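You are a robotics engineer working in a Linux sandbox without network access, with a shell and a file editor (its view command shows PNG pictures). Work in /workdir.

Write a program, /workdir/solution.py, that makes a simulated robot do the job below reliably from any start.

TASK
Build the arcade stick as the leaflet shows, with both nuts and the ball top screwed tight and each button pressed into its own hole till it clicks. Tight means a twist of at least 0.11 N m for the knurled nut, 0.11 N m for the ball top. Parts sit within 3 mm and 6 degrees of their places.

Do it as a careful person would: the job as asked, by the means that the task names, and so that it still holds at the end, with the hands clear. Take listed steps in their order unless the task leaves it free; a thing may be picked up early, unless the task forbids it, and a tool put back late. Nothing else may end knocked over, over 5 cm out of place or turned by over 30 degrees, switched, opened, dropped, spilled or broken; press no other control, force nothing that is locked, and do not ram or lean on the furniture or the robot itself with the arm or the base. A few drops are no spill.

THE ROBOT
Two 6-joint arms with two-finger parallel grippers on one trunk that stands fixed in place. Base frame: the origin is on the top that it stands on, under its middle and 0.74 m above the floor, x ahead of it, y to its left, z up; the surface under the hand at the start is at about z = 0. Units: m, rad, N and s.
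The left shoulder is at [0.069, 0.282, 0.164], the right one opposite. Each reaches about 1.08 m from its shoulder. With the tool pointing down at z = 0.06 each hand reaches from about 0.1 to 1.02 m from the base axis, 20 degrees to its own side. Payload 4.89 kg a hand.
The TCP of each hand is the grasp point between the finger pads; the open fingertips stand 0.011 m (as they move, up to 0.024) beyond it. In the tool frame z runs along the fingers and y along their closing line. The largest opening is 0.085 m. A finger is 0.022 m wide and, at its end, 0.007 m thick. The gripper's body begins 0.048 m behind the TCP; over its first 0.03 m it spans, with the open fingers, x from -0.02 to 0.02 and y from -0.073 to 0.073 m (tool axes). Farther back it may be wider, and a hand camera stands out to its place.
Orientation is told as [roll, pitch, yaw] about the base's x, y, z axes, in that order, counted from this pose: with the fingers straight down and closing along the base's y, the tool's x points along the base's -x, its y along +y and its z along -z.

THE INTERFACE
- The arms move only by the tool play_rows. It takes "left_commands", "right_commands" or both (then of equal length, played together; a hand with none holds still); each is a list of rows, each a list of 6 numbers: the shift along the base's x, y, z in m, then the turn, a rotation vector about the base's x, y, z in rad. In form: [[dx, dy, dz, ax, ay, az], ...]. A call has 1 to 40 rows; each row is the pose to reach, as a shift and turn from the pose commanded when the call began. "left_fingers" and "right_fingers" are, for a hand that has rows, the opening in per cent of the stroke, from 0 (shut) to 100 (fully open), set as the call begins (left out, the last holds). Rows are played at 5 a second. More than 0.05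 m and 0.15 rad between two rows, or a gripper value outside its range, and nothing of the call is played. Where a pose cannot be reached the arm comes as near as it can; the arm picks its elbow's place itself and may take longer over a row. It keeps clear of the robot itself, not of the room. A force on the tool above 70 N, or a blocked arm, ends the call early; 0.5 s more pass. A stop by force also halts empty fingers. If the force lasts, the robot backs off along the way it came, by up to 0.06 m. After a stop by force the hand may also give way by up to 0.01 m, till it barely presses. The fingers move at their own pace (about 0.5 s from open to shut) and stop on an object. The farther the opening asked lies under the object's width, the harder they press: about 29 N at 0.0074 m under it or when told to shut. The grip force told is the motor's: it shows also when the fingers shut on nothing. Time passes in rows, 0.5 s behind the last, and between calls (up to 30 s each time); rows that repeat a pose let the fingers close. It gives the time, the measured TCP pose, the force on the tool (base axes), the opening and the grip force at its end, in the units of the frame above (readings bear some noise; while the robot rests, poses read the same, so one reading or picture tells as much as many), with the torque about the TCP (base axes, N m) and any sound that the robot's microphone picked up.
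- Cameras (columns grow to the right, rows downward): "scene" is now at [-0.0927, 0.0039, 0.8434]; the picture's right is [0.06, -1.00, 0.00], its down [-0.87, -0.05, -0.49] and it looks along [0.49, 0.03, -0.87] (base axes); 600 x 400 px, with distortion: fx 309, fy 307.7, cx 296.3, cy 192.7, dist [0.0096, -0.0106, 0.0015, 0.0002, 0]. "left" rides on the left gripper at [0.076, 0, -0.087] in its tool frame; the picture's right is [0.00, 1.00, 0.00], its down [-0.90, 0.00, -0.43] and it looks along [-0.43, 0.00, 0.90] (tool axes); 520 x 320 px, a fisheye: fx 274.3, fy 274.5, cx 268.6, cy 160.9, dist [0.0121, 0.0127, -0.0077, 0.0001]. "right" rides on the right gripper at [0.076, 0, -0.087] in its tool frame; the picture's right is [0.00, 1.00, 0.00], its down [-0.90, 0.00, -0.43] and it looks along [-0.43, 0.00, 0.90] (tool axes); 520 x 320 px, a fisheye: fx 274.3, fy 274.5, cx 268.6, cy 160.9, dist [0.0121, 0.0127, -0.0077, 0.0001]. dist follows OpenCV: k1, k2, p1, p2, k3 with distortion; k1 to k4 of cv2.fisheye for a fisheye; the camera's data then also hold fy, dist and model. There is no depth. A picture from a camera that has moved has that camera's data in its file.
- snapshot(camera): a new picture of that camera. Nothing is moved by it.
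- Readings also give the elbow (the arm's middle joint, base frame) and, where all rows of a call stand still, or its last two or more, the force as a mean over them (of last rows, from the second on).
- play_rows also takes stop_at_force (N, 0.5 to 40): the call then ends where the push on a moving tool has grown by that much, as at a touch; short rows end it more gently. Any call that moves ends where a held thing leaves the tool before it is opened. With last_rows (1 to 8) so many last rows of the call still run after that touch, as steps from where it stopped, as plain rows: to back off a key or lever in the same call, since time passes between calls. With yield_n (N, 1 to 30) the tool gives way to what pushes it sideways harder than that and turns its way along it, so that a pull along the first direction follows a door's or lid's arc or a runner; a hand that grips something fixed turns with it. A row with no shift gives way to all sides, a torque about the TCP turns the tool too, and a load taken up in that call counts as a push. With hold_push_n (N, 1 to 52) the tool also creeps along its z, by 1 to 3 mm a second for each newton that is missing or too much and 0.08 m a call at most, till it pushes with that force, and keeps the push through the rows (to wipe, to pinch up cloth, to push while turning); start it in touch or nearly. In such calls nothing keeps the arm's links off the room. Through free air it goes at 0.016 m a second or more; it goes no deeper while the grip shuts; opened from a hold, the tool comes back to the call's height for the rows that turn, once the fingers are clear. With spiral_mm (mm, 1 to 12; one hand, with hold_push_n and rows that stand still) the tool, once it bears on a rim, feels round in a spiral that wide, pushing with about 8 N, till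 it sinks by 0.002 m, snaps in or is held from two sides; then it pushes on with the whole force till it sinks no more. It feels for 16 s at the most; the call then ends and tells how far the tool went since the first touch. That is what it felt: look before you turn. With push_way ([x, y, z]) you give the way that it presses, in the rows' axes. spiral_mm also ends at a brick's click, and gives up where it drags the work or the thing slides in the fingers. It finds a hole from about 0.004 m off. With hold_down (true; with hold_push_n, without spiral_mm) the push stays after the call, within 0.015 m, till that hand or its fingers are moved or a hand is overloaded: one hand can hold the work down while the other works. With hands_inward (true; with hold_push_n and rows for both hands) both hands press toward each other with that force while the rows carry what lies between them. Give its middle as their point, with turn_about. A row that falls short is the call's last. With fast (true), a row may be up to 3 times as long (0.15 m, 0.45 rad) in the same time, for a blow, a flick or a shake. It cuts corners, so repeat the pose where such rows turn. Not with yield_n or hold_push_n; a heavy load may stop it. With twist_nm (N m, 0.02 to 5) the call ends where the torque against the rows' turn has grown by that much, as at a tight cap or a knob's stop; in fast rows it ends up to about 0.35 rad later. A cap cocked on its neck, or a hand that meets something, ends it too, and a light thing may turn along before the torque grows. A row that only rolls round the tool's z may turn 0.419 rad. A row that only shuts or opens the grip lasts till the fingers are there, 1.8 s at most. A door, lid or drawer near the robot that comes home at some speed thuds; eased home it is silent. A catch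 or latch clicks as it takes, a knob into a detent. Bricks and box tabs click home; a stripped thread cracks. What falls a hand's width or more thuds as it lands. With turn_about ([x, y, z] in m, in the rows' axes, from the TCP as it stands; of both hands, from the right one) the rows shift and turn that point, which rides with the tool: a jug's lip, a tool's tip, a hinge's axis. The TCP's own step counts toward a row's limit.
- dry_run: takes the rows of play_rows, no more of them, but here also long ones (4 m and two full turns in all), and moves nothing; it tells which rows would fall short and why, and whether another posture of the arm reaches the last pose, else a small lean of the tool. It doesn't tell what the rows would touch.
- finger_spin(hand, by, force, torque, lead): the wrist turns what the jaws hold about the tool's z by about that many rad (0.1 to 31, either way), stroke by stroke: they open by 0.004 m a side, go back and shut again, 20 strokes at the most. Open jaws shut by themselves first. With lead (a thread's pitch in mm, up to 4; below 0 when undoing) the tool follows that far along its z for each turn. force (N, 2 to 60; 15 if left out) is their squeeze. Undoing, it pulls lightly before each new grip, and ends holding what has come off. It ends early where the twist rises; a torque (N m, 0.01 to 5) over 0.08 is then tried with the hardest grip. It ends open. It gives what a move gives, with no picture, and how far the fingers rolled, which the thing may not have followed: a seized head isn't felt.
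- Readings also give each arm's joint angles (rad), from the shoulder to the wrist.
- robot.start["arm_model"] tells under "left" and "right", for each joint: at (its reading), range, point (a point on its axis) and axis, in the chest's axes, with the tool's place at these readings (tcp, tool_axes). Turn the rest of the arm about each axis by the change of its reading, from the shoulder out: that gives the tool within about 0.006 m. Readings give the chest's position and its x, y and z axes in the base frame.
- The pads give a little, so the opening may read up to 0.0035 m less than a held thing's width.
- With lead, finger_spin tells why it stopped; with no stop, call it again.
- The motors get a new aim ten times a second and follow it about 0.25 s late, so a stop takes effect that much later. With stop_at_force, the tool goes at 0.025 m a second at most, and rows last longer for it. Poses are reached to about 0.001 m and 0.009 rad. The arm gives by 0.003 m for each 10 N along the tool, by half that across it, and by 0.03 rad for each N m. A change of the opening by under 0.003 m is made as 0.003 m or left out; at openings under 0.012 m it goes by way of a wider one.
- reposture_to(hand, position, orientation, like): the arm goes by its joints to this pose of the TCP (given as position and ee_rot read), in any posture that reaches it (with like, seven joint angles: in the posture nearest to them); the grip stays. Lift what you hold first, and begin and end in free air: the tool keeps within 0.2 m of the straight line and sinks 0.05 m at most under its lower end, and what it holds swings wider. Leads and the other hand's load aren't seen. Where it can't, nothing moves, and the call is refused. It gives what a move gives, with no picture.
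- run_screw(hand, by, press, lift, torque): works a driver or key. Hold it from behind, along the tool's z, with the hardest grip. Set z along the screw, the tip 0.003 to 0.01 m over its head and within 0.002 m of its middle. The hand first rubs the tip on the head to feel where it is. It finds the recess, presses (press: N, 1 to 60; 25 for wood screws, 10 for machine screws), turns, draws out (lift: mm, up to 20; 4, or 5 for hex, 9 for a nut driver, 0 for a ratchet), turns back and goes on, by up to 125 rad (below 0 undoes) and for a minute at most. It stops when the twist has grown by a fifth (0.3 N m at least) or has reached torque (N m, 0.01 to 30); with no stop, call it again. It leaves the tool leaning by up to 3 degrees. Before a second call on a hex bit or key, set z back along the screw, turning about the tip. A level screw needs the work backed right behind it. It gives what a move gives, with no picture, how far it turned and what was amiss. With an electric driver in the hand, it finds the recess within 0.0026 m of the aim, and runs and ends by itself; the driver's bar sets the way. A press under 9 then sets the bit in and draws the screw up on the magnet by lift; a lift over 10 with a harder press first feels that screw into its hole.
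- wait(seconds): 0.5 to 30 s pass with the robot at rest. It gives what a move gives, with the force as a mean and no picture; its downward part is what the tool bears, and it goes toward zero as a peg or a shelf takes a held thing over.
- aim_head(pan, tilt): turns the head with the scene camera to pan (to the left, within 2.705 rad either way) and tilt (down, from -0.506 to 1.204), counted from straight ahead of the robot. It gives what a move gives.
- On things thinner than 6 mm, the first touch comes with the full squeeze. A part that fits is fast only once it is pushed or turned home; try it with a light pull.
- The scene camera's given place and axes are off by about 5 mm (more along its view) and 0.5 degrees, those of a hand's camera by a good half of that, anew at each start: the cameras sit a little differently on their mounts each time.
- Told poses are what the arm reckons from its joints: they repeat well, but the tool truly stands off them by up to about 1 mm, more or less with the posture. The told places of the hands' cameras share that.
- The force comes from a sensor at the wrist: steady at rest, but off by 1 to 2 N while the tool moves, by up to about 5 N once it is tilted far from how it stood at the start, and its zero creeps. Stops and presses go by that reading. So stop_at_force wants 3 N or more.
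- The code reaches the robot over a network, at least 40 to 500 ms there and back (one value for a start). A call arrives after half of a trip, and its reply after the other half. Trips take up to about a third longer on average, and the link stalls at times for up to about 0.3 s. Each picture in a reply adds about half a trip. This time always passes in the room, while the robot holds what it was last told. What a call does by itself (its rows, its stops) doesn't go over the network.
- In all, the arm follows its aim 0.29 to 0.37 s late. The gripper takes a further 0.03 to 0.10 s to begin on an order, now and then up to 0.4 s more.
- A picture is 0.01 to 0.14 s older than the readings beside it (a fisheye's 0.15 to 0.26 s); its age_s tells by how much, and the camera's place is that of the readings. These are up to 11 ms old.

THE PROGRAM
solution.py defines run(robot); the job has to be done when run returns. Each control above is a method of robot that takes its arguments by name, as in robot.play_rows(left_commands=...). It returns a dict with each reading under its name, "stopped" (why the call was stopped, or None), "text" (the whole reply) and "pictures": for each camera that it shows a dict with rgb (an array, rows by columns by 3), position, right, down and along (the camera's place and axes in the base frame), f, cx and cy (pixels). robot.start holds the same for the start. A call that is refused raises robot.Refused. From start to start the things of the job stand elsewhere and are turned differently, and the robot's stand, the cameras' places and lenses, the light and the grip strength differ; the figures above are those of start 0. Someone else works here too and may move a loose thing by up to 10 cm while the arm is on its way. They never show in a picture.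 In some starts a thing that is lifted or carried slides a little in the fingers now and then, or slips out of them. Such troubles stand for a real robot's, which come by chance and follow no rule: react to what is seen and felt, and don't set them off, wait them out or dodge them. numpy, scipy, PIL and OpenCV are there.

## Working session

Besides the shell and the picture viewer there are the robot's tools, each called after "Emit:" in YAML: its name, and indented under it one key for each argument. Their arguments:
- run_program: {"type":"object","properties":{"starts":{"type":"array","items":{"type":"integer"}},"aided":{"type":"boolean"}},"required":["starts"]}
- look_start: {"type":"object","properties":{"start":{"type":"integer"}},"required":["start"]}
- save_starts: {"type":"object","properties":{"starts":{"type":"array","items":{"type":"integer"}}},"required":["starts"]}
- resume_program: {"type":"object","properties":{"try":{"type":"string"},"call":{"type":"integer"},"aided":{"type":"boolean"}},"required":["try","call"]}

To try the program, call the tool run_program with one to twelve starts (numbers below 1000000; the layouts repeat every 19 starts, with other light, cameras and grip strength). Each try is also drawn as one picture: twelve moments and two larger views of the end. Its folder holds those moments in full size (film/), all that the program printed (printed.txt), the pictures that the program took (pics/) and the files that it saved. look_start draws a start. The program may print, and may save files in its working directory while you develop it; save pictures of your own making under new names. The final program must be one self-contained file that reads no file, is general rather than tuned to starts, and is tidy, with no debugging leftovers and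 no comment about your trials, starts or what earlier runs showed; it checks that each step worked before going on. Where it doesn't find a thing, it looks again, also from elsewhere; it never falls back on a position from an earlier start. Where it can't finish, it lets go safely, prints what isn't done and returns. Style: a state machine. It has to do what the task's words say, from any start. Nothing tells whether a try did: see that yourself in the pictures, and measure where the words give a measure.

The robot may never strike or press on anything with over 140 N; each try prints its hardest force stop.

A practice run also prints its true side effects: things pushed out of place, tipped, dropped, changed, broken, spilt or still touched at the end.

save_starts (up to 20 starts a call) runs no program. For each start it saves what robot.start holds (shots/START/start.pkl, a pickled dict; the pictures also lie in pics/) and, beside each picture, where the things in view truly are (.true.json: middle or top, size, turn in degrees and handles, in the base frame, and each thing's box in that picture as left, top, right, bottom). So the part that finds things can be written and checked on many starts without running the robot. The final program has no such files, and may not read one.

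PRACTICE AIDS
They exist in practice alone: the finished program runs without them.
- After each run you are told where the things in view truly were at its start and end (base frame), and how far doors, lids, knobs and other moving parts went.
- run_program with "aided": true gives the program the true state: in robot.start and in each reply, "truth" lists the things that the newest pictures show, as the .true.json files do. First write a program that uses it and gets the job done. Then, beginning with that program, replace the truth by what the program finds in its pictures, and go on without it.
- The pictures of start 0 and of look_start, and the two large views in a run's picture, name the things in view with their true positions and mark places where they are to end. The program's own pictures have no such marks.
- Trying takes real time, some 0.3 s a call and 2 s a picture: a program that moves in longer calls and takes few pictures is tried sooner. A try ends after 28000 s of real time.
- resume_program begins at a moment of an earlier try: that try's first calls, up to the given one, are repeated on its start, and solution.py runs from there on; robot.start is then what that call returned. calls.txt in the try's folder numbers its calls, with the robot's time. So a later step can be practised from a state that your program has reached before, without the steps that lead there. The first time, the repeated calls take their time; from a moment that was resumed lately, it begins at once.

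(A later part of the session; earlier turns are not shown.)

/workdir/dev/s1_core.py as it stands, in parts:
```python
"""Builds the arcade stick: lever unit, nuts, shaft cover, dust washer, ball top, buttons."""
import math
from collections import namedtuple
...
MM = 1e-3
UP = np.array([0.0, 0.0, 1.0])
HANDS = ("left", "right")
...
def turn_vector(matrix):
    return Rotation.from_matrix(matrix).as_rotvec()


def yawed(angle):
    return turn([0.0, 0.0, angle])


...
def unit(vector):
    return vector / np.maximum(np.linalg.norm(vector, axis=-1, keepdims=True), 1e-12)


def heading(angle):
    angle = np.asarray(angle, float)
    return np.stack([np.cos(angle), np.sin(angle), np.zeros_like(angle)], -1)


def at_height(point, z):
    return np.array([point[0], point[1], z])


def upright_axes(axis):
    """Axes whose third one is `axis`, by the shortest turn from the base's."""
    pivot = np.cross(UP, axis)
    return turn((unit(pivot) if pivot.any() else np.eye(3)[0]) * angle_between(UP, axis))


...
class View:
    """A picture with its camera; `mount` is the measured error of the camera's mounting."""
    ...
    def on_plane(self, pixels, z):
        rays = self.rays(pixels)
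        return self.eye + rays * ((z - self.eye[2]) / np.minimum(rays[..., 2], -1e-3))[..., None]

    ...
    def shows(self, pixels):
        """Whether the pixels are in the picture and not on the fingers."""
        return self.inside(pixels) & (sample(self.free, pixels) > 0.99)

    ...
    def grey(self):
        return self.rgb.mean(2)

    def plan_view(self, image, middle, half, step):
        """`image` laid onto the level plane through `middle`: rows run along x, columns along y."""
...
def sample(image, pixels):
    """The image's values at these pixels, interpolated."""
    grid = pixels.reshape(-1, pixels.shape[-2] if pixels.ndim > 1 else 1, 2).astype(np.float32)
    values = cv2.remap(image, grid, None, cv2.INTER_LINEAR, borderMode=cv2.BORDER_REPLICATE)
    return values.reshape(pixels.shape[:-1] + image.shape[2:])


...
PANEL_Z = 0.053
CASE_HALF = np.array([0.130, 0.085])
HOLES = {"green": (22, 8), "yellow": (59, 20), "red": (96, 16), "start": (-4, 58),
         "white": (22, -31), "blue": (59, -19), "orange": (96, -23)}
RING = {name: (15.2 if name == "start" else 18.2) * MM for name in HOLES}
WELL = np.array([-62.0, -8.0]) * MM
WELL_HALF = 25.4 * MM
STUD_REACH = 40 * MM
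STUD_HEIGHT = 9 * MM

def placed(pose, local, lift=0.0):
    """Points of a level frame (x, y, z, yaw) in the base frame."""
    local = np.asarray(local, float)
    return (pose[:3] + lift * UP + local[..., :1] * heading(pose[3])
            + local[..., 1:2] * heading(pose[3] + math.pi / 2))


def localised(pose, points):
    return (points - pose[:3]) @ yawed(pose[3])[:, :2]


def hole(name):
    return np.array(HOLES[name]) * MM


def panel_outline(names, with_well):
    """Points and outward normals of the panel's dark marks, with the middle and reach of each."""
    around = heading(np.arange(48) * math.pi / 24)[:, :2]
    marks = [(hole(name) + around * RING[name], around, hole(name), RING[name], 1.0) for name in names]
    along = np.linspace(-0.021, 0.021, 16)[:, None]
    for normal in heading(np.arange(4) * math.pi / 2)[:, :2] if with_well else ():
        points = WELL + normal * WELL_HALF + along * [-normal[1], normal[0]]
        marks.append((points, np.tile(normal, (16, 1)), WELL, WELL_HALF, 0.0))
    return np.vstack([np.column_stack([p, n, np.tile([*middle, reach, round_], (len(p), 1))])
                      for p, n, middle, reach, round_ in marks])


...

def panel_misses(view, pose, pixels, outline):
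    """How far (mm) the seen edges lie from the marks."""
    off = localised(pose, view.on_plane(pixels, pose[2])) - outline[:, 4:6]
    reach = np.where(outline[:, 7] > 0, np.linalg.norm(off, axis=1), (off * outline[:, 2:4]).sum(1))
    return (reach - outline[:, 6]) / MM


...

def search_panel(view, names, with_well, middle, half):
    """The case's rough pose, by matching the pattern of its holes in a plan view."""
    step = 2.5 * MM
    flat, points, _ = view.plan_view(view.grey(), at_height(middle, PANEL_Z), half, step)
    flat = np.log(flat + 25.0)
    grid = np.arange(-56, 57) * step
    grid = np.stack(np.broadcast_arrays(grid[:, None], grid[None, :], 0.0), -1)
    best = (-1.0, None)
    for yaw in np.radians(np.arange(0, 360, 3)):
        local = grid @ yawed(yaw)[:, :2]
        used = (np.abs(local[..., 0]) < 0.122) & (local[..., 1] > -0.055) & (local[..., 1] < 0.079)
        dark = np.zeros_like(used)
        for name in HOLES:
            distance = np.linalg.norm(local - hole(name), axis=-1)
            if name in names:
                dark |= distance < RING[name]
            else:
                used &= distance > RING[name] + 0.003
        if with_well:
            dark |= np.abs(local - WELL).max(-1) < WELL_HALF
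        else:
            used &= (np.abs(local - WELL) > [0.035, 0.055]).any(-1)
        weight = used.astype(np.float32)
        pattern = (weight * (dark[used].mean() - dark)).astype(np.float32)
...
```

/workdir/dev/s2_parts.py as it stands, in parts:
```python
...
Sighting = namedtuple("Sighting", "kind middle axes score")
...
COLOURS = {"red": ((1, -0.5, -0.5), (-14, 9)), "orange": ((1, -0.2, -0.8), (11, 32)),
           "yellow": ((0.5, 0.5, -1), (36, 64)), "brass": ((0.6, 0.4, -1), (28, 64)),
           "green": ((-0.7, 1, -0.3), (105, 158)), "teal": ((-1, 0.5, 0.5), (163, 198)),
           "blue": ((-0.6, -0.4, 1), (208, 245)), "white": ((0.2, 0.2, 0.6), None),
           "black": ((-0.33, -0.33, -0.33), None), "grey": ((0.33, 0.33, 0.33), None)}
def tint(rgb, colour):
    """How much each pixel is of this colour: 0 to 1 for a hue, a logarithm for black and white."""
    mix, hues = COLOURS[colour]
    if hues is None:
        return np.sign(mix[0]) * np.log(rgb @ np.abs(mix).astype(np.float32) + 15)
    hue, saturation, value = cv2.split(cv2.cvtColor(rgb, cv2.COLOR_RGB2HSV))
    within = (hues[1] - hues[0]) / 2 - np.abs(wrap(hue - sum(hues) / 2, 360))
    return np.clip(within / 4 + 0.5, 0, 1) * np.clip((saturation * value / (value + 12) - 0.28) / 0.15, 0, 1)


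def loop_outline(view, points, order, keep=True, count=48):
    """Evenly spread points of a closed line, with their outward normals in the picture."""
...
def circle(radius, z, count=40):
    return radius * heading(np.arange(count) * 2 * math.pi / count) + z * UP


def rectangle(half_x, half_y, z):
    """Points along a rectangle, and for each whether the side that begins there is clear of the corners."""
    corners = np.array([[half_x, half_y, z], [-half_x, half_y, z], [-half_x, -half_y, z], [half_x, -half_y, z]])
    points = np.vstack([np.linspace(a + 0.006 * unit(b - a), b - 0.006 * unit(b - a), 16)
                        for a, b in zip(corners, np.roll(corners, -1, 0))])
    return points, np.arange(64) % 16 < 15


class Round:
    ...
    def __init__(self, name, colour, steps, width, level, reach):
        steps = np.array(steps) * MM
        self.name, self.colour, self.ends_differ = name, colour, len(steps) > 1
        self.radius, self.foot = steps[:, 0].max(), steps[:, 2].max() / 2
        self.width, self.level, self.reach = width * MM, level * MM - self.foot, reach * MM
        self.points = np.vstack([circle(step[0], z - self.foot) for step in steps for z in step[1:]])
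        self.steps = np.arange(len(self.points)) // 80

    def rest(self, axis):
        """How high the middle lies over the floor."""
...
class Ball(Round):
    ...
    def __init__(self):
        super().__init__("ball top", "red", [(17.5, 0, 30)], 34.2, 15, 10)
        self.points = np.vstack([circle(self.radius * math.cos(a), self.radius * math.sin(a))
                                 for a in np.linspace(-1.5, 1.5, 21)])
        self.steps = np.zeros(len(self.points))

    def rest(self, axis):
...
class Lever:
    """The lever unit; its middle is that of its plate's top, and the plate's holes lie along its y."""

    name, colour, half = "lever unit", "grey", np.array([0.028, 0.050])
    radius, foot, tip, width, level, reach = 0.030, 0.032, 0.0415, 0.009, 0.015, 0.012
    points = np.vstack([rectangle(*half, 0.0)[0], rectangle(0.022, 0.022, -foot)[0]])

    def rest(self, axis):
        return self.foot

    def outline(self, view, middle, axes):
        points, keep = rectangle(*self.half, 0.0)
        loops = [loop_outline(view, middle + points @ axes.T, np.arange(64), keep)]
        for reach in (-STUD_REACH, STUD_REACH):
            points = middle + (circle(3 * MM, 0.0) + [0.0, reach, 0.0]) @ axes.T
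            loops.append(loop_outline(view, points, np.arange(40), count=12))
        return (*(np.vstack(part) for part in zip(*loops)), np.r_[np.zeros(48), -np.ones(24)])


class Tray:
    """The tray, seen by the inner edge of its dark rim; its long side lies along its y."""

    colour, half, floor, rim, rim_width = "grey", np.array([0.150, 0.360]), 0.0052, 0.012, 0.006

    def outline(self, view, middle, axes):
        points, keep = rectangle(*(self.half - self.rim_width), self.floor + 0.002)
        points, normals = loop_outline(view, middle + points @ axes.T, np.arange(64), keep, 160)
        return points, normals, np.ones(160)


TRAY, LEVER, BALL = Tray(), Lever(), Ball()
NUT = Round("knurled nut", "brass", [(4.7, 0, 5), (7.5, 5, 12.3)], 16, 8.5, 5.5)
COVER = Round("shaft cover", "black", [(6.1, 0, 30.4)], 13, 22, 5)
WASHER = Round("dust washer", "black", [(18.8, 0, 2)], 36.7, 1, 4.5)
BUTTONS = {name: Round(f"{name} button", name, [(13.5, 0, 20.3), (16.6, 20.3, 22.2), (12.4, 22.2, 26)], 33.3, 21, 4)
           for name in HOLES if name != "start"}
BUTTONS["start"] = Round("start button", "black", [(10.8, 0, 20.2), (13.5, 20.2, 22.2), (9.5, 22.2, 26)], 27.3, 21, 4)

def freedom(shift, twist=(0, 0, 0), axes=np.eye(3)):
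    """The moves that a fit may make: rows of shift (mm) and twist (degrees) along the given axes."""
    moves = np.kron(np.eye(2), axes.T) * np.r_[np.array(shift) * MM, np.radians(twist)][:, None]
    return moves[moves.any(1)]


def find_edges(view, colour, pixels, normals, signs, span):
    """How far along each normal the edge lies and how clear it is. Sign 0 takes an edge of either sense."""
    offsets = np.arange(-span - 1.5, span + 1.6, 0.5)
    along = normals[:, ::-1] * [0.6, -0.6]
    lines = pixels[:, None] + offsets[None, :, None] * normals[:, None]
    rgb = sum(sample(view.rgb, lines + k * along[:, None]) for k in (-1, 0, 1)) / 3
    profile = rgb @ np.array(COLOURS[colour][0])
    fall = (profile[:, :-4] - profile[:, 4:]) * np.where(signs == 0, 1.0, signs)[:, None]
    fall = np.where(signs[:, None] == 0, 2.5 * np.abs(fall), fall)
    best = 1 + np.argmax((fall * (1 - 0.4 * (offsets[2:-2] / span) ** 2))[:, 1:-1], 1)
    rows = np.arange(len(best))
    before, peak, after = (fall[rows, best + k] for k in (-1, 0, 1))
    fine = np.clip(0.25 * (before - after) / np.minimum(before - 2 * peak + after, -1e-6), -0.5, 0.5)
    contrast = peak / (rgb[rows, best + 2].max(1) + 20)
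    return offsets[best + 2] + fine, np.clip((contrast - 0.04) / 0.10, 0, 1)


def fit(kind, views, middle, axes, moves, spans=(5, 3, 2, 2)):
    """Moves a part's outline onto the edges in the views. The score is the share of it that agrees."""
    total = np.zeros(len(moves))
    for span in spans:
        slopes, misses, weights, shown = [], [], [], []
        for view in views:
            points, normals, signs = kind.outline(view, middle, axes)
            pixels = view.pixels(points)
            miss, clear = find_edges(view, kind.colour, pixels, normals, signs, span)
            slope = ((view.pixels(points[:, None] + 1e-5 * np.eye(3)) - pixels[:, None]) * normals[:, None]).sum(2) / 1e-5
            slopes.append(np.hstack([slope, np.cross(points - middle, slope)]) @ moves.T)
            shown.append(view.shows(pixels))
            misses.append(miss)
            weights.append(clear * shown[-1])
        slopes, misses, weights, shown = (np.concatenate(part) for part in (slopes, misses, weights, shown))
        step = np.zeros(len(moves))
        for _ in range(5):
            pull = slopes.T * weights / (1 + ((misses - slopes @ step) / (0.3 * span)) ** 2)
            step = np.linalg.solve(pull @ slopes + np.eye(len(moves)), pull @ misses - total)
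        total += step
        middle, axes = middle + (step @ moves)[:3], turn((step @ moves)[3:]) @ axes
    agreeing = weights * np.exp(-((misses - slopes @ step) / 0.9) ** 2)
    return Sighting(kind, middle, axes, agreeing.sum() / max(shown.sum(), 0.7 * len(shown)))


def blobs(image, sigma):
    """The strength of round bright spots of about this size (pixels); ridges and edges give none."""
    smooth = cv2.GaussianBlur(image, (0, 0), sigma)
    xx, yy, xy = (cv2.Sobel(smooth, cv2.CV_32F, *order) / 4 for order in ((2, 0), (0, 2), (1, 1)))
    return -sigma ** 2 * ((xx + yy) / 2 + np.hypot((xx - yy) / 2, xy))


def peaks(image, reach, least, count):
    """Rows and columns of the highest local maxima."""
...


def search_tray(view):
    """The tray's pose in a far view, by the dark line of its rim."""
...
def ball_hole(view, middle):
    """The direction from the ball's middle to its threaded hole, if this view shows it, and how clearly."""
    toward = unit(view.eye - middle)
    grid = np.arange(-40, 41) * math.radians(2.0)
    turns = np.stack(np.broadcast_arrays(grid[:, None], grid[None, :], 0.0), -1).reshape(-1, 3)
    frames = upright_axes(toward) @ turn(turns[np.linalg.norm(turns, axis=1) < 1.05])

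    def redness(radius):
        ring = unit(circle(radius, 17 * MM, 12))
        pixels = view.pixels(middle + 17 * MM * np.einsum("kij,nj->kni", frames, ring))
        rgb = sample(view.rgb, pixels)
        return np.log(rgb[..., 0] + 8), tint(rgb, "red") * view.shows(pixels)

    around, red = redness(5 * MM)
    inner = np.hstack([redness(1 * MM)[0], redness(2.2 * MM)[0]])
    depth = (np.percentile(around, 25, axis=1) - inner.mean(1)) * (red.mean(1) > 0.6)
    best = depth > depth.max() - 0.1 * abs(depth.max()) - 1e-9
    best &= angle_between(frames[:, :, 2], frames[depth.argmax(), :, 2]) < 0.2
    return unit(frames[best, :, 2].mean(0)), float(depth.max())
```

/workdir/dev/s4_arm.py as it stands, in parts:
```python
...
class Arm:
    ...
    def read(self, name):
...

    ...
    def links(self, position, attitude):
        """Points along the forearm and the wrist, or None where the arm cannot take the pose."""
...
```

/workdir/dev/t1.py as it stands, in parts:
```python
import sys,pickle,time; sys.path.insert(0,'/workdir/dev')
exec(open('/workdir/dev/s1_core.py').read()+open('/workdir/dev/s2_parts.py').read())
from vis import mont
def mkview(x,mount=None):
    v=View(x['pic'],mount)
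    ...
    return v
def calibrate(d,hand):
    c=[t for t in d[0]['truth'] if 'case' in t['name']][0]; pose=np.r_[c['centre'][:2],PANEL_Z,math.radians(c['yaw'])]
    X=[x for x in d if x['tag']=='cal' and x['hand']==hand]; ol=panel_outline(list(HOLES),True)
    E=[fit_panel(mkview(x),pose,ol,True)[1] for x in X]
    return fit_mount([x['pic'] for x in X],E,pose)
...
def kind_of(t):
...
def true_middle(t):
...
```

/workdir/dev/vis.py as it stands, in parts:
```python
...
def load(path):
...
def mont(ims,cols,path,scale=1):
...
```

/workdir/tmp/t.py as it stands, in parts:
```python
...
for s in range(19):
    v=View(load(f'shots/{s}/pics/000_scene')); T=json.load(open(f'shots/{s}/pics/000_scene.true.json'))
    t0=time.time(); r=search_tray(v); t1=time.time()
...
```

```bash
cd /workdir; sed -i "s/000_scene.true.json'))/000_scene.true.json'))['things']/" tmp/t.py; python3 tmp/t.py
```

```text
0 [-18.5   5.9] -0.7 0.96 | 0.92 [-9.  6.] 1 0.15 0.92
1 [1.6 5.1] -0.1 0.78 | 0.91 [4. 5.] 0 0.15 0.67
2 [-3.5 -1.1] 0.4 0.76 | 0.91 [-1. -4.] 0 0.18 0.74
3 [-16.6 -13.8] -0.1 0.75 | 0.91 [-16. -11.] 0 0.15 0.68
4 [6.6 4. ] 0.1 0.68 | 0.91 [10.  5.] 0 0.15 0.65
5 [  3.  -10.1] -0.3 0.86 | 0.87 [ 6. -8.] 0 0.15 0.77
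6 [ 2.1 12.2] -0.3 0.84 | 0.89 [ 5. 10.] 0 0.18 0.64
7 [-9.7 -4. ] -0.3 0.89 | 0.90 [-7. -4.] 0 0.14 0.74
8 [0.2 4.2] -0.3 0.67 | 0.90 [ 0. -1.] 0 0.17 0.66
9 [3.3 8.1] 0.1 0.87 | 0.89 [6. 6.] 0 0.15 0.67
10 [ 4.7 -7.7] 0.0 0.87 | 0.92 [ 7. -8.] 0 0.17 0.65
11 [3.3 0.4] -0.3 0.79 | 0.89 [ 3. -2.] 0 0.15 0.65
12 [-2.2  3.7] -0.5 0.96 | 0.92 [0. 4.] 0 0.19 0.78
13 [  2.  -10.7] -0.1 0.71 | 0.91 [ 5. -9.] 1 0.15 0.65
14 [-6.8  1.3] 0.0 0.94 | 0.91 [-4.  1.] 0 0.15 0.65
15 [11.8  5.9] 0.0 0.9 | 0.90 [14.  6.] 0 0.14 0.64
16 [ 3.4 -5.2] -0.3 0.8 | 0.89 [ 7. -1.] 1 0.17 0.71
17 [-7.9  7.1] -0.0 0.84 | 0.89 [-5.  7.] 0 0.15 0.65
18 [-5.5 11.1] -0.5 0.74 | 0.89 [-3. 11.] 0 0.21 0.91
[0.36917894 0.00084023 0.        ] 0.5060884420790908 [ 0.          0.         -0.00240461]
[ 0.36927297  0.00121733 -0.00084486] 0.36981639973101016
[ 0.31684035 -0.0992389   0.        ] 0.37250867794523224 [ 0.          0.         -0.00461441]
[ 0.31746779 -0.09903253 -0.00090871] 0.3013368068941505
12 145 0.94 [-0.55  0.09  0.83] tilt 146 1.05 off 45 0.02s
12 145 0.96 [-0.56  0.05  0.83] tilt 146 0.80 off 48 0.02s
12 145 0.94 [-0.58  0.05  0.82] tilt 145 0.93 off 11 0.02s
12 145 0.82 [-0.58  0.06  0.81] tilt 144 0.98 off 3 0.02s
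6 120 0.90 [-0.74  0.    0.67] tilt 132 0.12 off 59 0.02s
6 120 0.91 [-0.78 -0.21  0.59] tilt 126 0.08 off 60 0.02s
6 120 0.88 [-0.85 -0.09  0.52] tilt 121 0.84 off 32 0.02s
6 120 0.73 [-0.85 -0.08  0.53] tilt 122 0.89 off 19 0.02s
3 66 0.90 [-0.27  0.08  0.96] tilt 164 0.01 off 30 0.02s
3 66 0.90 [-0.25 -0.32  0.91] tilt 156 0.01 off 22 0.02s
3 66 0.85 [-0.52 -0.1   0.85] tilt 148 0.01 off 8 0.02s
3 66 0.67 [-0.01  0.78  0.62] tilt 129 0.03 off 60 0.02s
```

View /workdir/tmp/a.png

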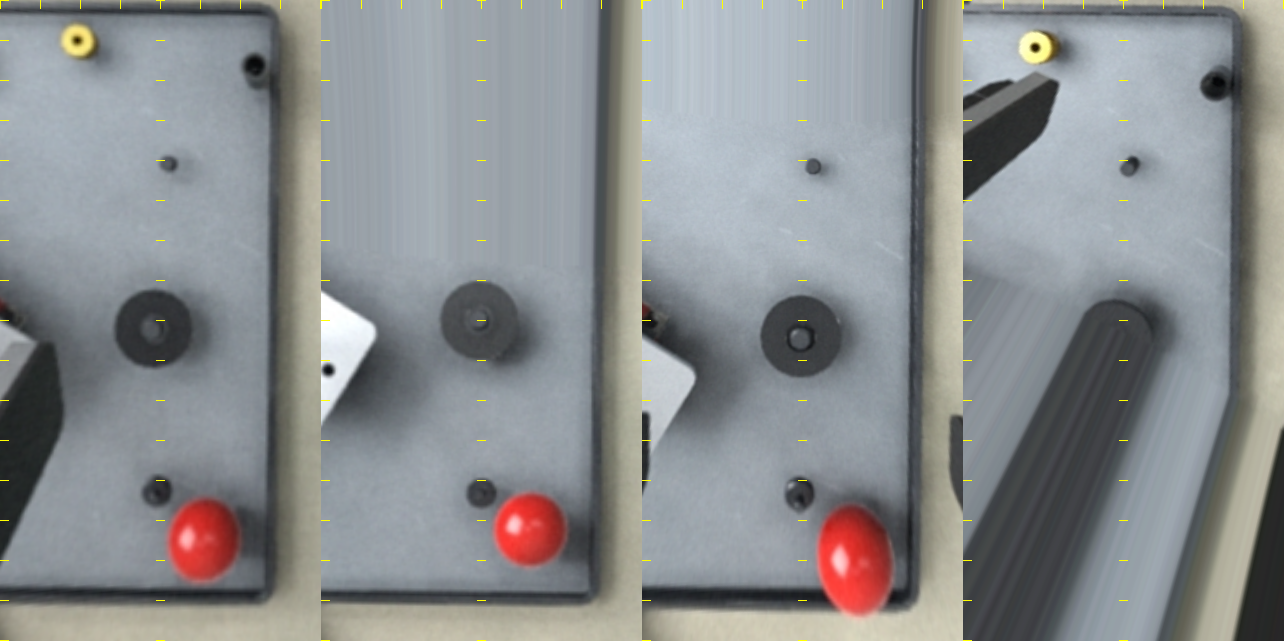

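```bash
cd /workdir; python3 - <<'E'
s=open('dev/s2_parts.py').read()
a=s.index("class Tray:");b=s.index("TRAY, LEVER, BALL")
s=s[:a]+'''class Tray:
    """The tray, seen by the inner edge of its dark rim; its long side lies along its y."""

    colour, half, floor, rim, rim_width = "grey", np.array([0.150, 0.360]), 0.0052, 0.0115, 0.0045
    pedestal = np.array([0.010, 0.300, 0.017])
    pegs = ((0.010, 0.300, 0.011, 0.017), (0.010, 0.300, 0.006, 0.022),
            (-0.070, 0.305, 0.004, 0.018), (0.094, 0.300, 0.007, 0.018))

    def outline(self, view, middle, axes):
        inner = self.half - self.rim_width
        points, keep = rectangle(*inner, self.floor)
        eye = (view.eye - middle) @ axes
        points[((np.abs(points[:, :2]) >= inner) & (eye[:2] / points[:, :2] > 1)).any(1), 2] = self.rim
        points, normals = loop_outline(view, middle + points @ axes.T, np.arange(64), keep, 160)
        return points, normals, np.ones(160)


'''+s[b:]
s=s.replace("""        self.steps = np.arange(len(self.points)) // 80
""","""        self.steps = np.arange(len(self.points)) // 80
        self.blocks = [self.points]
""")
s=s.replace("""rectangle(0.022, 0.022, -foot)[0]])
""","""rectangle(0.022, 0.022, -foot)[0]])
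    blocks = [points, circle(0.0045, tip)]
""")
s=s.replace("""        self.steps = np.zeros(len(self.points))
""","""        self.steps, self.blocks, self.ends_differ = np.zeros(len(self.points)), [self.points], True
""")
s=s.replace("np.linalg.norm(turns, axis=1) < 1.05","np.linalg.norm(turns, axis=1) < 1.2")
open('dev/s2_parts.py','w').write(s)
s=open('dev/s1_core.py').read()
s=s.replace('''def placed(pose, local, lift=0.0):''','''def placed(pose, local, lift=0.0):''')
a=s.index("def panel_outline");b=s.index("def panel_misses")
s=s[:a]+'''def panel_outline(filled, with_well):
    """Rows of point, outward normal, middle, reach, roundness and fullness for the panel's dark marks."""
    around = heading(np.arange(48) * math.pi / 24)[:, :2]
    marks = [(hole(name) + around * RING[name], around, [*hole(name), RING[name], 1, name in filled])
             for name in HOLES if name != "white" or name not in filled]
    along = np.linspace(-0.021, 0.021, 16)[:, None]
    for normal in heading(np.arange(4) * math.pi / 2)[:, :2] if with_well else ():
        points = WELL + normal * WELL_HALF + along * [-normal[1], normal[0]]
        marks.append((points, np.tile(normal, (16, 1)), [*WELL, WELL_HALF, 0, 0]))
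    return np.vstack([np.column_stack([points, normals, np.tile(rest, (len(points), 1))])
                      for points, normals, rest in marks])


def panel_edges(view, pose, outline, span):
    """Pixels where the marks' edges are seen, each with its row of the outline."""
    offsets = np.linspace(-span, span, 41)
    pixels = view.pixels(placed(pose, outline[:, None, :2] + offsets[None, :, None] * outline[:, None, 2:4]))
    profile = sample(view.rgb.min(2), pixels)
    facing = ((localised(pose, view.eye) - outline[:, :2]) * outline[:, 2:4]).sum(1) > 0
    seen = view.shows(pixels).all(1) & (facing | (outline[:, 8] == 0))
    bright = profile[:, -6:].mean(1)
    dark = profile[:, 8:12].mean(1) if span < 0.003 else 0.35 * bright
    below = profile < ((bright + dark) / 2)[:, None]
    last = 40 - np.argmax(below[:, ::-1], 1)
    level = np.percentile(bright[seen], 75) if seen.any() else 0.0
    good = np.flatnonzero(seen & below.any(1) & (last < 35) & (dark < 0.6 * bright) & (bright > 0.65 * level)
                          & (profile[:, -6:].min(1) > 0.85 * bright))
    last = last[good]
    share = ((bright + dark)[good] / 2 - profile[good, last]) / (profile[good, last + 1] - profile[good, last])
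    return pixels[good, last] * (1 - share[:, None]) + pixels[good, last + 1] * share[:, None], outline[good]


'''+s[b:]
s=s.replace('''def search_panel(view, names, with_well, middle, half):''','''def search_panel(view, filled, with_well, middle, half):''')
s=s.replace("view.plan_view(view.grey(), at_height(middle, PANEL_Z), half, step)","view.plan_view(view.rgb.min(2), at_height(middle, PANEL_Z), half, step)")
s=s.replace("            if name in names:\n","            if name != \"white\" or name not in filled:\n")
open('dev/s1_core.py','w').write(s)
s=open('dev/t1.py').read()
s=s.replace("panel_outline(list(HOLES),True)","panel_outline((),True)").replace("open('/workdir/dev/s2_parts.py').read()","open('/workdir/dev/s2_parts.py').read()+open('/workdir/dev/s3_room.py').read()")
open('dev/t1.py','w').write(s)
E
cat > dev/s3_room.py <<'E'


# ---------------------------------------------------------------- the workplace

CELL = 2 * MM
CORNER = np.array([-0.10, -0.80])
CELLS = np.stack(np.broadcast_arrays(CORNER[0] + CELL * np.arange(480)[:, None],
                                     CORNER[1] + CELL * np.arange(800)[None, :], 0.0), -1)

# Measured from the tray's middle: what bounds the bench, and the leaflet that leans on the back wall.
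BENCH_HALF, BACK_WALL = 0.59, 0.35
LEAFLET_FOOT, LEAFLET_HALF, LEAFLET_SLOPE, LEAFLET_TOP = 0.155, 0.215, 1.98, 0.27
# Where the axes of the arm's links may go, clear of the rack on the left and of the sill on the right.
LINK_LEFT, LINK_RIGHT, LINK_AHEAD = 0.525, -0.51, 0.28


def height_at(relief, points):
    cells = np.clip(np.round((points[..., :2] - CORNER) / CELL).astype(int), 0, np.array(relief.shape) - 1)
    return relief[cells[..., 0], cells[..., 1]]


def built_up(relief, blocks):
    """The relief with upright blocks on it, each as wide and as high as its points."""
    layer = np.zeros_like(relief)
    for points in sorted(blocks, key=lambda points: points[:, 2].max()):
        corners = cv2.convexHull(((points[:, 1::-1] - CORNER[::-1]) / CELL * 16).astype(np.int32))
        cv2.fillConvexPoly(layer, corners, float(points[:, 2].max()), shift=4)
    return np.maximum(relief, layer)


def widened(relief, margin):
    size = 2 * round(margin / CELL) + 1
    return cv2.dilate(relief, cv2.getStructuringElement(cv2.MORPH_ELLIPSE, (size, size)))


def blocks_of(sighting):
    return [sighting.middle + block @ sighting.axes.T for block in sighting.kind.blocks]


def apart(first, second):
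    return float(np.linalg.norm((first - second)[:2]))


class Room:
    """What is known of the bench: the tray, the case with what is on it, the cloth and the loose parts."""

    def __init__(self, tray, case, bases):
        self.case, self.bases = case, bases
        self.fitted, self.filled, self.loose = [], set(), []
        self.cloth = np.zeros(CELLS.shape[:2], np.uint8)
        self.set_tray(tray)

    def set_tray(self, tray):
        self.tray = tray
        x, y = np.moveaxis(((CELLS - tray.middle) @ tray.axes)[..., :2], -1, 0)
        within = np.minimum(TRAY.half[0] - np.abs(x), TRAY.half[1] - np.abs(y))
        self.floor = np.where(within > 0, TRAY.floor, 0.0).astype(np.float32)
        ground = np.where((within > 0) & (within < TRAY.rim_width), TRAY.rim, self.floor)
        x, y = np.moveaxis((CELLS - tray.middle)[..., :2], -1, 0)
        leaflet = np.clip((x - LEAFLET_FOOT) * LEAFLET_SLOPE + 0.02, 0, LEAFLET_TOP)
        ground = np.where((np.abs(y) < LEAFLET_HALF) & (x > LEAFLET_FOOT), leaflet, ground)
        ground = np.where((np.abs(y) > BENCH_HALF) | (x > BACK_WALL), 2.0, ground)
        posts = [tray.middle + tray.axes @ [px, py, 0.0] + circle(radius, top) for px, py, radius, top in TRAY.pegs]
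        posts += [at_height(base, 0.0) + circle(0.078, 0.22) for base in self.bases] + [circle(0.05, 0.22)]
        self.ground = built_up(ground.astype(np.float32), posts)

    def on_case(self, local):
        """A point given over the panel, in the case's axes."""
        return placed(self.case, local[:2], local[2])

    def fixed_relief(self):
        """The height everywhere of all but the loose things."""
        blocks = [placed(self.case, CASE_HALF * [[1, 1], [-1, 1], [-1, -1], [1, -1]])]
        blocks += [self.on_case([*(WELL + [0, reach]), 0]) + circle(2 * MM, STUD_HEIGHT)
                   for reach in (-STUD_REACH, STUD_REACH)]
        for kind, local in self.fitted:
            blocks += blocks_of(Sighting(kind, self.on_case(local), yawed(self.case[3]), 1.0))
        return built_up(self.ground, blocks)

    def relief(self, without=None):
        """The height everywhere of everything, but for what was seen at the point `without`."""
        folds = cv2.distanceTransform(self.cloth, cv2.DIST_L2, 3) * CELL
        relief = np.maximum(self.fixed_relief(), np.minimum(0.055, folds + 0.006 * self.cloth))
        others = [seen for seen in self.loose
                  if seen.score > 0.45 and (without is None or apart(seen.middle, without) > 0.014)]
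        return built_up(relief, [block for seen in others for block in blocks_of(seen)])

    def has_room_for(self, links):
        if links is None:
            return False
        x, y = (links[1:, :2] - self.tray.middle[:2]).T
        return y.max() < LINK_LEFT and y.min() > LINK_RIGHT and x.max() < LINK_AHEAD and links[:, 2].min() > 0.11

    def supports(self, kind, point):
        """The heights of what a part at this point may rest on."""
        if (np.abs(localised(self.case, point)) < CASE_HALF - 0.004).all():
            return [PANEL_Z, PANEL_Z + 0.0025]
        heights = [float(height_at(self.floor, point))]
        if kind is WASHER and apart(point, self.tray.middle + self.tray.axes @ TRAY.pedestal) < 0.02:
            return [TRAY.pedestal[2]] + heights
        near = height_at(self.ground, point + circle(0.004, 0.0))
        return heights + [TRAY.rim] * bool(np.isclose(near, TRAY.rim).any())

    # -- looking

    def recognise(self, kind, views, guess, thorough):
        """The best fit among the ways in which the part may rest about here."""
        sight = unit(guess.middle - views[-1].eye)
        ways = [guess.axes]
        if kind not in (LEVER, BALL):
            ways = [np.eye(3)]
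        if kind not in (LEVER, BALL, WASHER) and thorough:
            ways += [upright_axes(heading(k * math.pi / 6)) for k in range(12 if kind.ends_differ else 6)]
            ways += [upright_axes(-UP)] * kind.ends_differ
        fits = []
        for floor in self.supports(kind, guess.middle):
            for axes in ways:
                middle = guess.middle + sight * (floor + kind.rest(axes[:, 2]) - guess.middle[2]) / sight[2]
                turning = kind is LEVER or abs(axes[2, 2]) < 0.7 and kind is not BALL
                moves = freedom((5, 5, 2 * (kind is BALL and len(views) > 1)), (0, 0, 10 * turning))
                seen = fit(kind, views, middle, axes, moves, (7, 4, 2, 2))
                fits.append((seen.score + 0.08 * (axes[2, 2] > 0.7), len(fits), seen))
        return max(fits)[2]

    def notice(self, view, kinds):
        """Notes the parts of these kinds that the view shows, and where the cloth lies."""
        middle = view.eye + np.clip(view.on_plane(view.centre, 0.0) - view.eye, -0.2, 0.2)
        flat, points, pixels = view.plan_view(view.rgb, at_height(middle, 0.02), (0.3, 0.3), 1.5 * MM)
        fixed = self.fixed_relief()

        def open_spots(strength, least, count, z):
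            spots = [view.on_plane(pixels[spot], z)
                     for spot in peaks(strength * view.shows(pixels), 6, least, 60)]
            return [spot for spot in spots if self.is_open(view, spot, fixed)][:count]

        found = []
        for kind in set(kinds) - {LEVER}:
            strength = blobs(tint(flat, kind.colour), min(kind.radius, 0.014) * 0.7 / (1.5 * MM))
            for spot in open_spots(strength, 0.035, 5, 0.02):
                guess = Sighting(kind, spot, np.eye(3), 0.0)
                seen = self.recognise(kind, [view], guess, False)
                found.append(seen if seen.score > 0.65 else self.recognise(kind, [view], guess, True))
        if LEVER in kinds:
            holes = open_spots(blobs(tint(flat, "black"), 1.5), 0.06, 25, TRAY.floor + LEVER.foot)
            for first, second in itertools.combinations(holes, 2):
                if abs(apart(first, second) - 2 * STUD_REACH) < 0.004:
                    axes = yawed(math.atan2(*(first - second)[1::-1]) + math.pi / 2)
                    found.append(self.recognise(LEVER, [view], Sighting(LEVER, (first + second) / 2, axes, 0), False))
        for seen in found:
            if seen.score > 0.35 and has_colour(view, seen):
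                self.note(seen)
        self.note_cloth(view)

    def is_open(self, view, point, fixed):
        """Whether the view reaches this point over the bench, past the case and the leaflet."""
        sight = point + (view.eye - point) * np.linspace(0, 0.8, 30)[:, None]
        return bool(np.linalg.norm(view.eye - point) < 0.45 and point[0] > CORNER[0]
                    and (height_at(fixed, sight) < sight[:, 2] + 0.004).all())

    def note(self, seen):
        same = [old for old in self.loose if old.kind is seen.kind and apart(old.middle, seen.middle) < 0.014]
        if all(seen.score > old.score - 0.05 for old in same):
            self.forget(seen.middle, seen.kind)
            self.loose.append(seen)

    def forget(self, point, kind=None):
        self.loose = [old for old in self.loose if apart(old.middle, point) >= 0.014 or kind not in (None, old.kind)]

    def note_cloth(self, view):
        steep = np.linalg.norm(CELLS[..., :2] - view.eye[:2], axis=-1) < 0.8 * view.eye[2]
        pixels = view.pixels(CELLS[steep] + 0.008 * UP)[None]
        rgb = sample(view.rgb, pixels)
        shown = view.shows(pixels) & (tint(rgb, "red") < 0.5)
        self.cloth[steep] = np.where(shown, tint(rgb, "teal") > 0.3, self.cloth[steep])[0]
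        self.cloth = cv2.morphologyEx(self.cloth, cv2.MORPH_OPEN, np.ones((3, 3)))

    def leads(self, kind):
        """The sightings of this kind, the most trustworthy first."""
        def trust(seen):
            rivals = [old.score for old in self.loose if apart(old.middle, seen.middle) < 0.014]
            return 2 * seen.score - max(rivals)

        return sorted((seen for seen in self.loose if seen.kind is kind), key=trust, reverse=True)


def has_colour(view, seen):
    """Whether the inside of the outline has the part's colour."""
    if seen.kind is LEVER:
        return True
    points, _, _ = seen.kind.outline(view, seen.middle, seen.axes)
    pixels = view.pixels(points)
    rings = pixels.mean(0) + (pixels - pixels.mean(0)) * np.array([0.45, 0.6, 0.75, 1.35])[:, None, None]
    rgb = sample(view.rgb, rings)
    shade = tint(rgb, seen.kind.colour)
    if COLOURS[seen.kind.colour][1]:
        return shade[:3].mean() > 0.5
    colourful = np.median(np.ptp(rgb[:3], axis=-1) / (rgb[:3].max(-1) + 20))
    return colourful < 0.2 and np.median(shade[:3]) > np.percentile(shade[3], 35) + 0.12
E
sed -i 's/^import math$/import itertools\nimport math/' dev/s1_core.py
cat > tmp/t.py <<'E'
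exec(open('/workdir/dev/t1.py').read())
ALL=[LEVER,NUT,COVER,WASHER,BALL,*BUTTONS.values()]
ims=[]
for s in (11,18):
    d=pickle.load(open(f'runs/008_start{s}/data.pkl','rb')); M={h:calibrate(d,h) for h in HANDS}
    T={}
    for x in d:
        for t in x['truth']: T[(t['name'],tuple(t['centre']))]=t
    T=[t for t in T.values() if kind_of(t)]
    r=search_tray(View(d[0]['pic']))
    V=[mkview(x,M[x['hand']][1]) for x in d if x['tag']=='survey']
    r=fit(TRAY,V,r.middle,r.axes,freedom((8,8,0),(0,0,2)),(12,8,5,3,2)); print(r.middle,r.score,turn_vector(r.axes))
    room=Room(r,M['left'][0],[np.array([.06,.42]),np.array([.06,-.42])])
    t0=time.time()
    for v in V: room.notice(v,ALL)
    print('per view %.2f'%((time.time()-t0)/len(V)))
    for k in ALL:
        out=[]
        for seen in room.leads(k):
            e=min([(apart(seen.middle,true_middle(t)),i) for i,t in enumerate(T)]); t=T[e[1]]
            out.append('%.2f%s %s'%(seen.score,'' if seen.axes[2,2]>.7 else 'L', ('ok%.0f'%(e[0]*1000) if kind_of(t) is k else 'is '+kind_of(t).name) if e[0]<0.014 else str(np.round((seen.middle-r.middle)[:2]*1000))))
        print(k.name,out)
    ims.append(np.clip(room.relief()*3000,0,255).astype(np.uint8))
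mont(ims,2,'tmp/a.png')
E
python3 tmp/t.py
```

```text
[ 3.69641523e-01 -3.45436439e-04  0.00000000e+00] 0.44346480813558387 [ 0.          0.         -0.00185671]Traceback (most recent call last):
  File "/workdir/tmp/t.py", line 15, in <module>
    for v in V: room.notice(v,ALL)
                ~~~~~~~~~~~^^^^^^^
  File "<string>", line 647, in notice
  File "<string>", line 463, in blobs
  File "<string>", line 463, in <genexpr>
cv2.error: OpenCV(4.12.0) /io/opencv/modules/imgproc/src/filter.simd.hpp:3096: error: (-213:The function/feature is not implemented) Unsupported combination of buffer format (=6), and destination format (=5) in function 'getLinearColumnFilter'
```

```bash
cd /workdir; sed -i 's/smooth = cv2.GaussianBlur(image, (0, 0), sigma)/smooth = cv2.GaussianBlur(image.astype(np.float32), (0, 0), sigma)/; s/rgb @ np.abs(mix).astype(np.float32) + 15/rgb @ np.abs(mix) + 15/' dev/s2_parts.py; python3 tmp/t.py
```

```text
[ 3.69641523e-01 -3.45436439e-04  0.00000000e+00] 0.44346480813558387 [ 0.          0.         -0.00185671]Traceback (most recent call last):
  File "/workdir/tmp/t.py", line 15, in <module>
    for v in V: room.notice(v,ALL)
                ~~~~~~~~~~~^^^^^^^
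  File "<string>", line 661, in notice
  File "<string>", line 681, in note_cloth
  File "<string>", line 152, in sample
cv2.error: OpenCV(4.12.0) /io/opencv/modules/imgproc/src/imgwarp.cpp:1713: error: (-215:Assertion failed) dst.cols < SHRT_MAX && dst.rows < SHRT_MAX && src.cols < SHRT_MAX && src.rows < SHRT_MAX in function 'remap'
```

```bash
cd /workdir; python3 - <<'E'
s=open('dev/s3_room.py').read()
a=s.index("        steep = np.linalg");b=s.index("        self.cloth = cv2.morphologyEx")
s=s[:a]+'''        pixels = view.pixels(CELLS + 0.008 * UP)
        rgb = sample(view.rgb, pixels)
        steep = np.linalg.norm(CELLS[..., :2] - view.eye[:2], axis=-1) < 0.8 * view.eye[2]
        shown = steep & view.shows(pixels) & (tint(rgb, "red") < 0.5)
        self.cloth[shown] = tint(rgb, "teal")[shown] > 0.3
'''+s[b:]
open('dev/s3_room.py','w').write(s)
E
python3 tmp/t.py
```

```text
[ 3.69641523e-01 -3.45436439e-04  0.00000000e+00] 0.44346480813558387 [ 0.          0.         -0.00185671]
per view 0.79
lever unit ['0.93 ok1', '0.38 [ 41. 176.]']
knurled nut ['0.82 ok2', '0.78L ok1', '0.44L [  14. -153.]', '0.49L is yellow button', '0.43L is yellow button']
shaft cover ['0.90 ok1', '0.54 [ 92. 304.]', '0.50 [  78. -121.]', '0.50L [  -5. -353.]', '0.49 [ -78. -123.]', '0.49L [ 54. 605.]', '0.49 [-79. 121.]', '0.60L [-150.  596.]', '0.45L [ -60. -353.]', '0.40 [ 93. 286.]', '0.41L [-135. -347.]', '0.42L [ 136. -346.]', '0.37 [ -16. -335.]', '0.62L is start button', '0.51 is lever unit']
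dust washer ['0.98 ok0', '0.37 is start button']
ball top ['0.85 ok0', '0.61 is red button']
green button ['0.87 ok2']
yellow button ['0.95 ok1']
red button ['0.93 is ball top', '0.87 ok1']
white button ['0.97 ok2', '0.58L [ 19. 204.]', '0.56L [ 19. 177.]', '0.50L [   7. -340.]', '0.50L [ 122. -341.]', '0.45L [-253. -229.]', '0.44L [ 67. 182.]', '0.44L [-126.  324.]', '0.43L [-46. 241.]', '0.42L [-162. -239.]', '0.38L [-162.  245.]', '0.37L [-164.  231.]', '0.37L [-178. -241.]', '0.37L [123. -84.]', '0.36L [-191. -230.]', '0.36L [124. -23.]', '0.35L [ 112. -262.]', '0.40L [ 122. -325.]']
blue button ['0.93 ok1']
orange button ['0.92 ok2']
start button ['0.95 ok1', '0.72L [-149.  598.]', '0.59L ok14', '0.52L [  15. -144.]', '0.48L [132. 346.]', '0.49L [ 132. -333.]', '0.47L [-157.  207.]', '0.46L [ -63. -340.]', '0.44L [-136. -345.]', '0.42L [-158. -207.]', '0.41L [  -7. -335.]', '0.40L [-204. -206.]', '0.40L [-384. -232.]', '0.37L [-132.  340.]', '0.36L [ 125. -347.]', '0.58L is dust washer', '0.36L is shaft cover']
[ 0.3196288 -0.0995773  0.       ] 0.3239664661306641 [0.         0.         0.00234689]
per view 0.78
lever unit ['0.91 ok1']
knurled nut ['0.84 ok2', '0.84 ok2', '0.41L [  -2. -171.]', '0.51L is yellow button', '0.51L is yellow button']
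shaft cover ['0.84 ok3', '0.57 [ 90. 304.]', '0.50 [  7. 183.]', '0.49L [-382.  204.]', '0.47L [  51. -348.]', '0.44L [ 142. -345.]', '0.41L [  -9. -348.]', '0.56L [-150.  595.]', '0.39 [-135. -352.]', '0.37 [ 43. 600.]', '0.49 is start button']
dust washer ['0.96 ok2']
ball top ['0.82 ok1', '0.73 is red button']
green button ['0.90 ok1']
yellow button ['0.96 ok1']
red button ['0.93 ok0', '0.92 is ball top']
white button ['0.75 ok1', '0.60L [ 16. 233.]', '0.57L [-175. -427.]', '0.52L [-21. 174.]', '0.50L [ 77. 341.]', '0.49L [-123. -339.]', '0.48L [ 10. 157.]', '0.44L [-163. -230.]', '0.44L [   7. -374.]', '0.41L [-163.  244.]', '0.40L [ 121. -155.]', '0.39L [ 123. -324.]', '0.38L [ 41. 216.]', '0.37L [ 114. -257.]', '0.36L [124. -97.]', '0.35L [-125.  243.]', '0.37L is lever unit']
blue button ['0.90 ok1']
orange button ['0.96 ok0']
start button ['0.94 ok1', '0.71L [-149.  596.]', '0.54L [ 27. 143.]', '0.68L is knurled nut', '0.47L [-71. 120.]', '0.46L [  49. -342.]', '0.45L [-158.  201.]', '0.45L [112. 353.]', '0.45L [ 123. -347.]', '0.47L [ 16. 180.]', '0.43L [-362.  206.]', '0.41L [ 137. -126.]', '0.41 [133. 334.]', '0.41L [-369.  383.]', '0.40L [-158. -208.]', '0.36 [ 18. 315.]', '0.58L is dust washer', '0.42L is white button', '0.37L is shaft cover']
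```

```bash
cd /workdir; python3 - <<'E'
s=open('dev/s2_parts.py').read()
a=s.index("def find_edges");b=s.index("def fit(kind")
s=s[:a]+'''def find_edges(view, colour, pixels, normals, signs, span):
    """How far along each normal the edge lies and how clear it is. Sign 0 takes an edge of either sense."""
    offsets = np.arange(-span - 3.5, span + 3.6, 0.5)
    along = normals[:, ::-1] * [0.6, -0.6]
    lines = pixels[:, None] + offsets[None, :, None] * normals[:, None]
    rgb = sum(sample(view.rgb, lines + k * along[:, None]) for k in (-1, 0, 1)) / 3
    profile = rgb @ np.array(COLOURS[colour][0])
    fall = profile[:, :-4] - profile[:, 4:]
    fall = np.where(signs[:, None] == 0, 2.5 * np.abs(fall), signs[:, None] * fall)
    best = 5 + np.argmax(fall[:, 5:-5] * (1 - 0.4 * (offsets[7:-7] / span) ** 2), 1)
    rows = np.arange(len(best))
    inner, before, peak, after, outer = (fall[rows, best + k] for k in (-5, -1, 0, 1, 5))
    fine = np.clip(0.25 * (before - after) / np.minimum(before - 2 * peak + after, -1e-6), -0.5, 0.5)
    contrast = (peak - np.maximum(inner + outer, 0) / 2) / (rgb[rows, best + 2].max(1) + 20)
    return offsets[best + 2] + fine, np.clip((contrast - 0.04) / 0.10, 0, 1)


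'''+s[b:]
open('dev/s2_parts.py','w').write(s)
s=open('dev/s3_room.py').read()
a=s.index("        found = []");b=s.index("    def is_open")
s=s[:a]+'''        self.loose = [self.seen_again(view, old) if self.is_open(view, old.middle, fixed) else old for old in self.loose]
        self.loose = [seen for seen in self.loose if seen.score > 0.3]
        for kind in sorted(set(kinds) - {LEVER}, key=lambda kind: kind.name):
            strength = blobs(tint(flat, kind.colour), min(kind.radius, 0.014) * 0.7 / (1.5 * MM))
            for spot in open_spots(strength, 0.035, 5, 0.02):
                guess = Sighting(kind, spot, np.eye(3), 0.0)
                if self.recognise(kind, [view], guess, False).score < 0.65:
                    self.note(view, self.recognise(kind, [view], guess, True))
                else:
                    self.note(view, self.recognise(kind, [view], guess, False))
        if LEVER in kinds:
            holes = open_spots(blobs(tint(flat, "black"), 1.5), 0.06, 25, TRAY.floor + LEVER.foot)
            for first, second in itertools.combinations(holes, 2):
                if abs(apart(first, second) - 2 * STUD_REACH) < 0.004:
                    axes = yawed(math.atan2(*(first - second)[1::-1]) + math.pi / 2)
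                    guess = Sighting(LEVER, (first + second) / 2, axes, 0.0)
                    self.note(view, self.recognise(LEVER, [view], guess, False))
        self.note_cloth(view)

    def seen_again(self, view, old):
        """The sighting, weighed with what this view shows there."""
        if view.shows(view.pixels(old.middle + old.kind.points[::7] @ old.axes.T)).mean() < 0.8:
            return old
        new = fit(old.kind, [view], old.middle, old.axes, freedom((3, 3, 0), (0, 0, 3)), (5, 3, 2))
        score = new.score * has_colour(view, new)
        return (new if score > 0.6 else old)._replace(score=(old.score + score) / 2)

'''+s[b:]
s=s.replace('''                if self.recognise(kind, [view], guess, False).score < 0.65:
                    self.note(view, self.recognise(kind, [view], guess, True))
                else:
                    self.note(view, self.recognise(kind, [view], guess, False))
''','''                seen = self.recognise(kind, [view], guess, False)
                self.note(view, seen if seen.score > 0.65 else self.recognise(kind, [view], guess, True))
''')
a=s.index("    def note(self");b=s.index("    def forget")
s=s[:a]+'''    def note(self, view, seen):
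        """Keeps a fair sighting, unless as good a one is known there."""
        same = [old for old in self.loose if old.kind is seen.kind and apart(old.middle, seen.middle) < 0.014]
        least = max([0.4 if seen.axes[2, 2] > 0.7 else 0.55] + [old.score + 0.2 for old in same])
        if seen.score > least and has_colour(view, seen):
            self.forget(seen.middle, seen.kind)
            self.loose.append(seen._replace(score=0.9 * seen.score))

'''+s[b:]
s=s.replace("return colourful < 0.2 and np.median(shade[:3]) > np.percentile(shade[3], 35) + 0.12","return colourful < 0.2 and np.mean(np.median(shade[:3], axis=0) > shade[3] + 0.12) > 0.55")
open('dev/s3_room.py','w').write(s)
E
cat > tmp/t2.py <<'E'
exec(open('/workdir/dev/t1.py').read())
S=[]
for f in ('008_start11','008_start18','010_start12','010_start6','010_start3'):
    d=pickle.load(open(f'runs/{f}/data.pkl','rb')); X=[x for x in d if 'ball' in x['tag']]
    m=calibrate(d,'left')[1] if '008' in f else None
    if m is not None: S.append(([mkview(x,m) for x in X],true_middle([t for t in X[0]['truth'] if 'ball' in t['name']][0])))
P=BALL.points.copy()
for r in (16.9,17.1,17.3,17.5,17.7):
    BALL.points=P*r/17.5
    print(r,[(np.round(s.middle[2]*1000,1),round(s.score,2)) for s in (fit(BALL,V,m,np.eye(3),freedom((3,3,3))) for V,m in S)])
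E
python3 tmp/t2.py; python3 tmp/t.py
```

```text
16.9 [(np.float64(22.6), np.float64(0.73)), (np.float64(21.5), np.float64(0.68))]
17.1 [(np.float64(22.2), np.float64(0.87)), (np.float64(21.0), np.float64(0.81))]
17.3 [(np.float64(21.8), np.float64(0.9)), (np.float64(20.7), np.float64(0.89))]
17.5 [(np.float64(21.4), np.float64(0.82)), (np.float64(20.4), np.float64(0.85))]
17.7 [(np.float64(20.8), np.float64(0.66)), (np.float64(19.9), np.float64(0.72))]
[ 3.69641567e-01 -3.45257503e-04  0.00000000e+00] 0.4433171517077916 [ 0.          0.         -0.00185747]
per view 0.79
lever unit ['0.89 ok1']
knurled nut ['0.77 ok2', '0.54L ok1']
shaft cover ['0.77 ok1', '0.46 [ -78. -120.]', '0.45 [  78. -121.]', '0.44 [-79. 121.]', '0.39 [ 81. 306.]', '0.41 [-142.  600.]', '0.41L is start button']
dust washer ['0.88 ok0']
ball top ['0.78 ok1', '0.54 is red button']
green button ['0.79 ok2']
yellow button ['0.93 ok1']
red button ['0.77 ok1', '0.74 is ball top']
white button ['0.89 ok2', '0.50L [ 19. 204.]']
blue button ['0.90 ok1']
orange button ['0.88 ok2']
start button ['0.87 ok1', '0.61L [-149.  596.]', '0.43L ok14', '0.40L is dust washer']
[ 0.31963024 -0.09957532  0.        ] 0.3235526040326431 [0.         0.         0.00235441]
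per view 0.86
lever unit ['0.83 ok2']
knurled nut ['0.80 ok2', '0.76 ok2']
shaft cover ['0.64 ok1', '0.42 [-141.  597.]', '0.38 is start button']
dust washer ['0.89 ok2']
ball top ['0.76 ok2', '0.68 is red button']
green button ['0.69 ok0']
yellow button ['0.91 ok1']
red button ['0.90 ok0', '0.72 is ball top']
white button ['0.64 ok1', '0.54L [ 16. 233.]']
blue button ['0.85 ok1']
orange button ['0.92 ok0']
start button ['0.89 ok1', '0.61L [-150.  599.]', '0.35L is dust washer']
```

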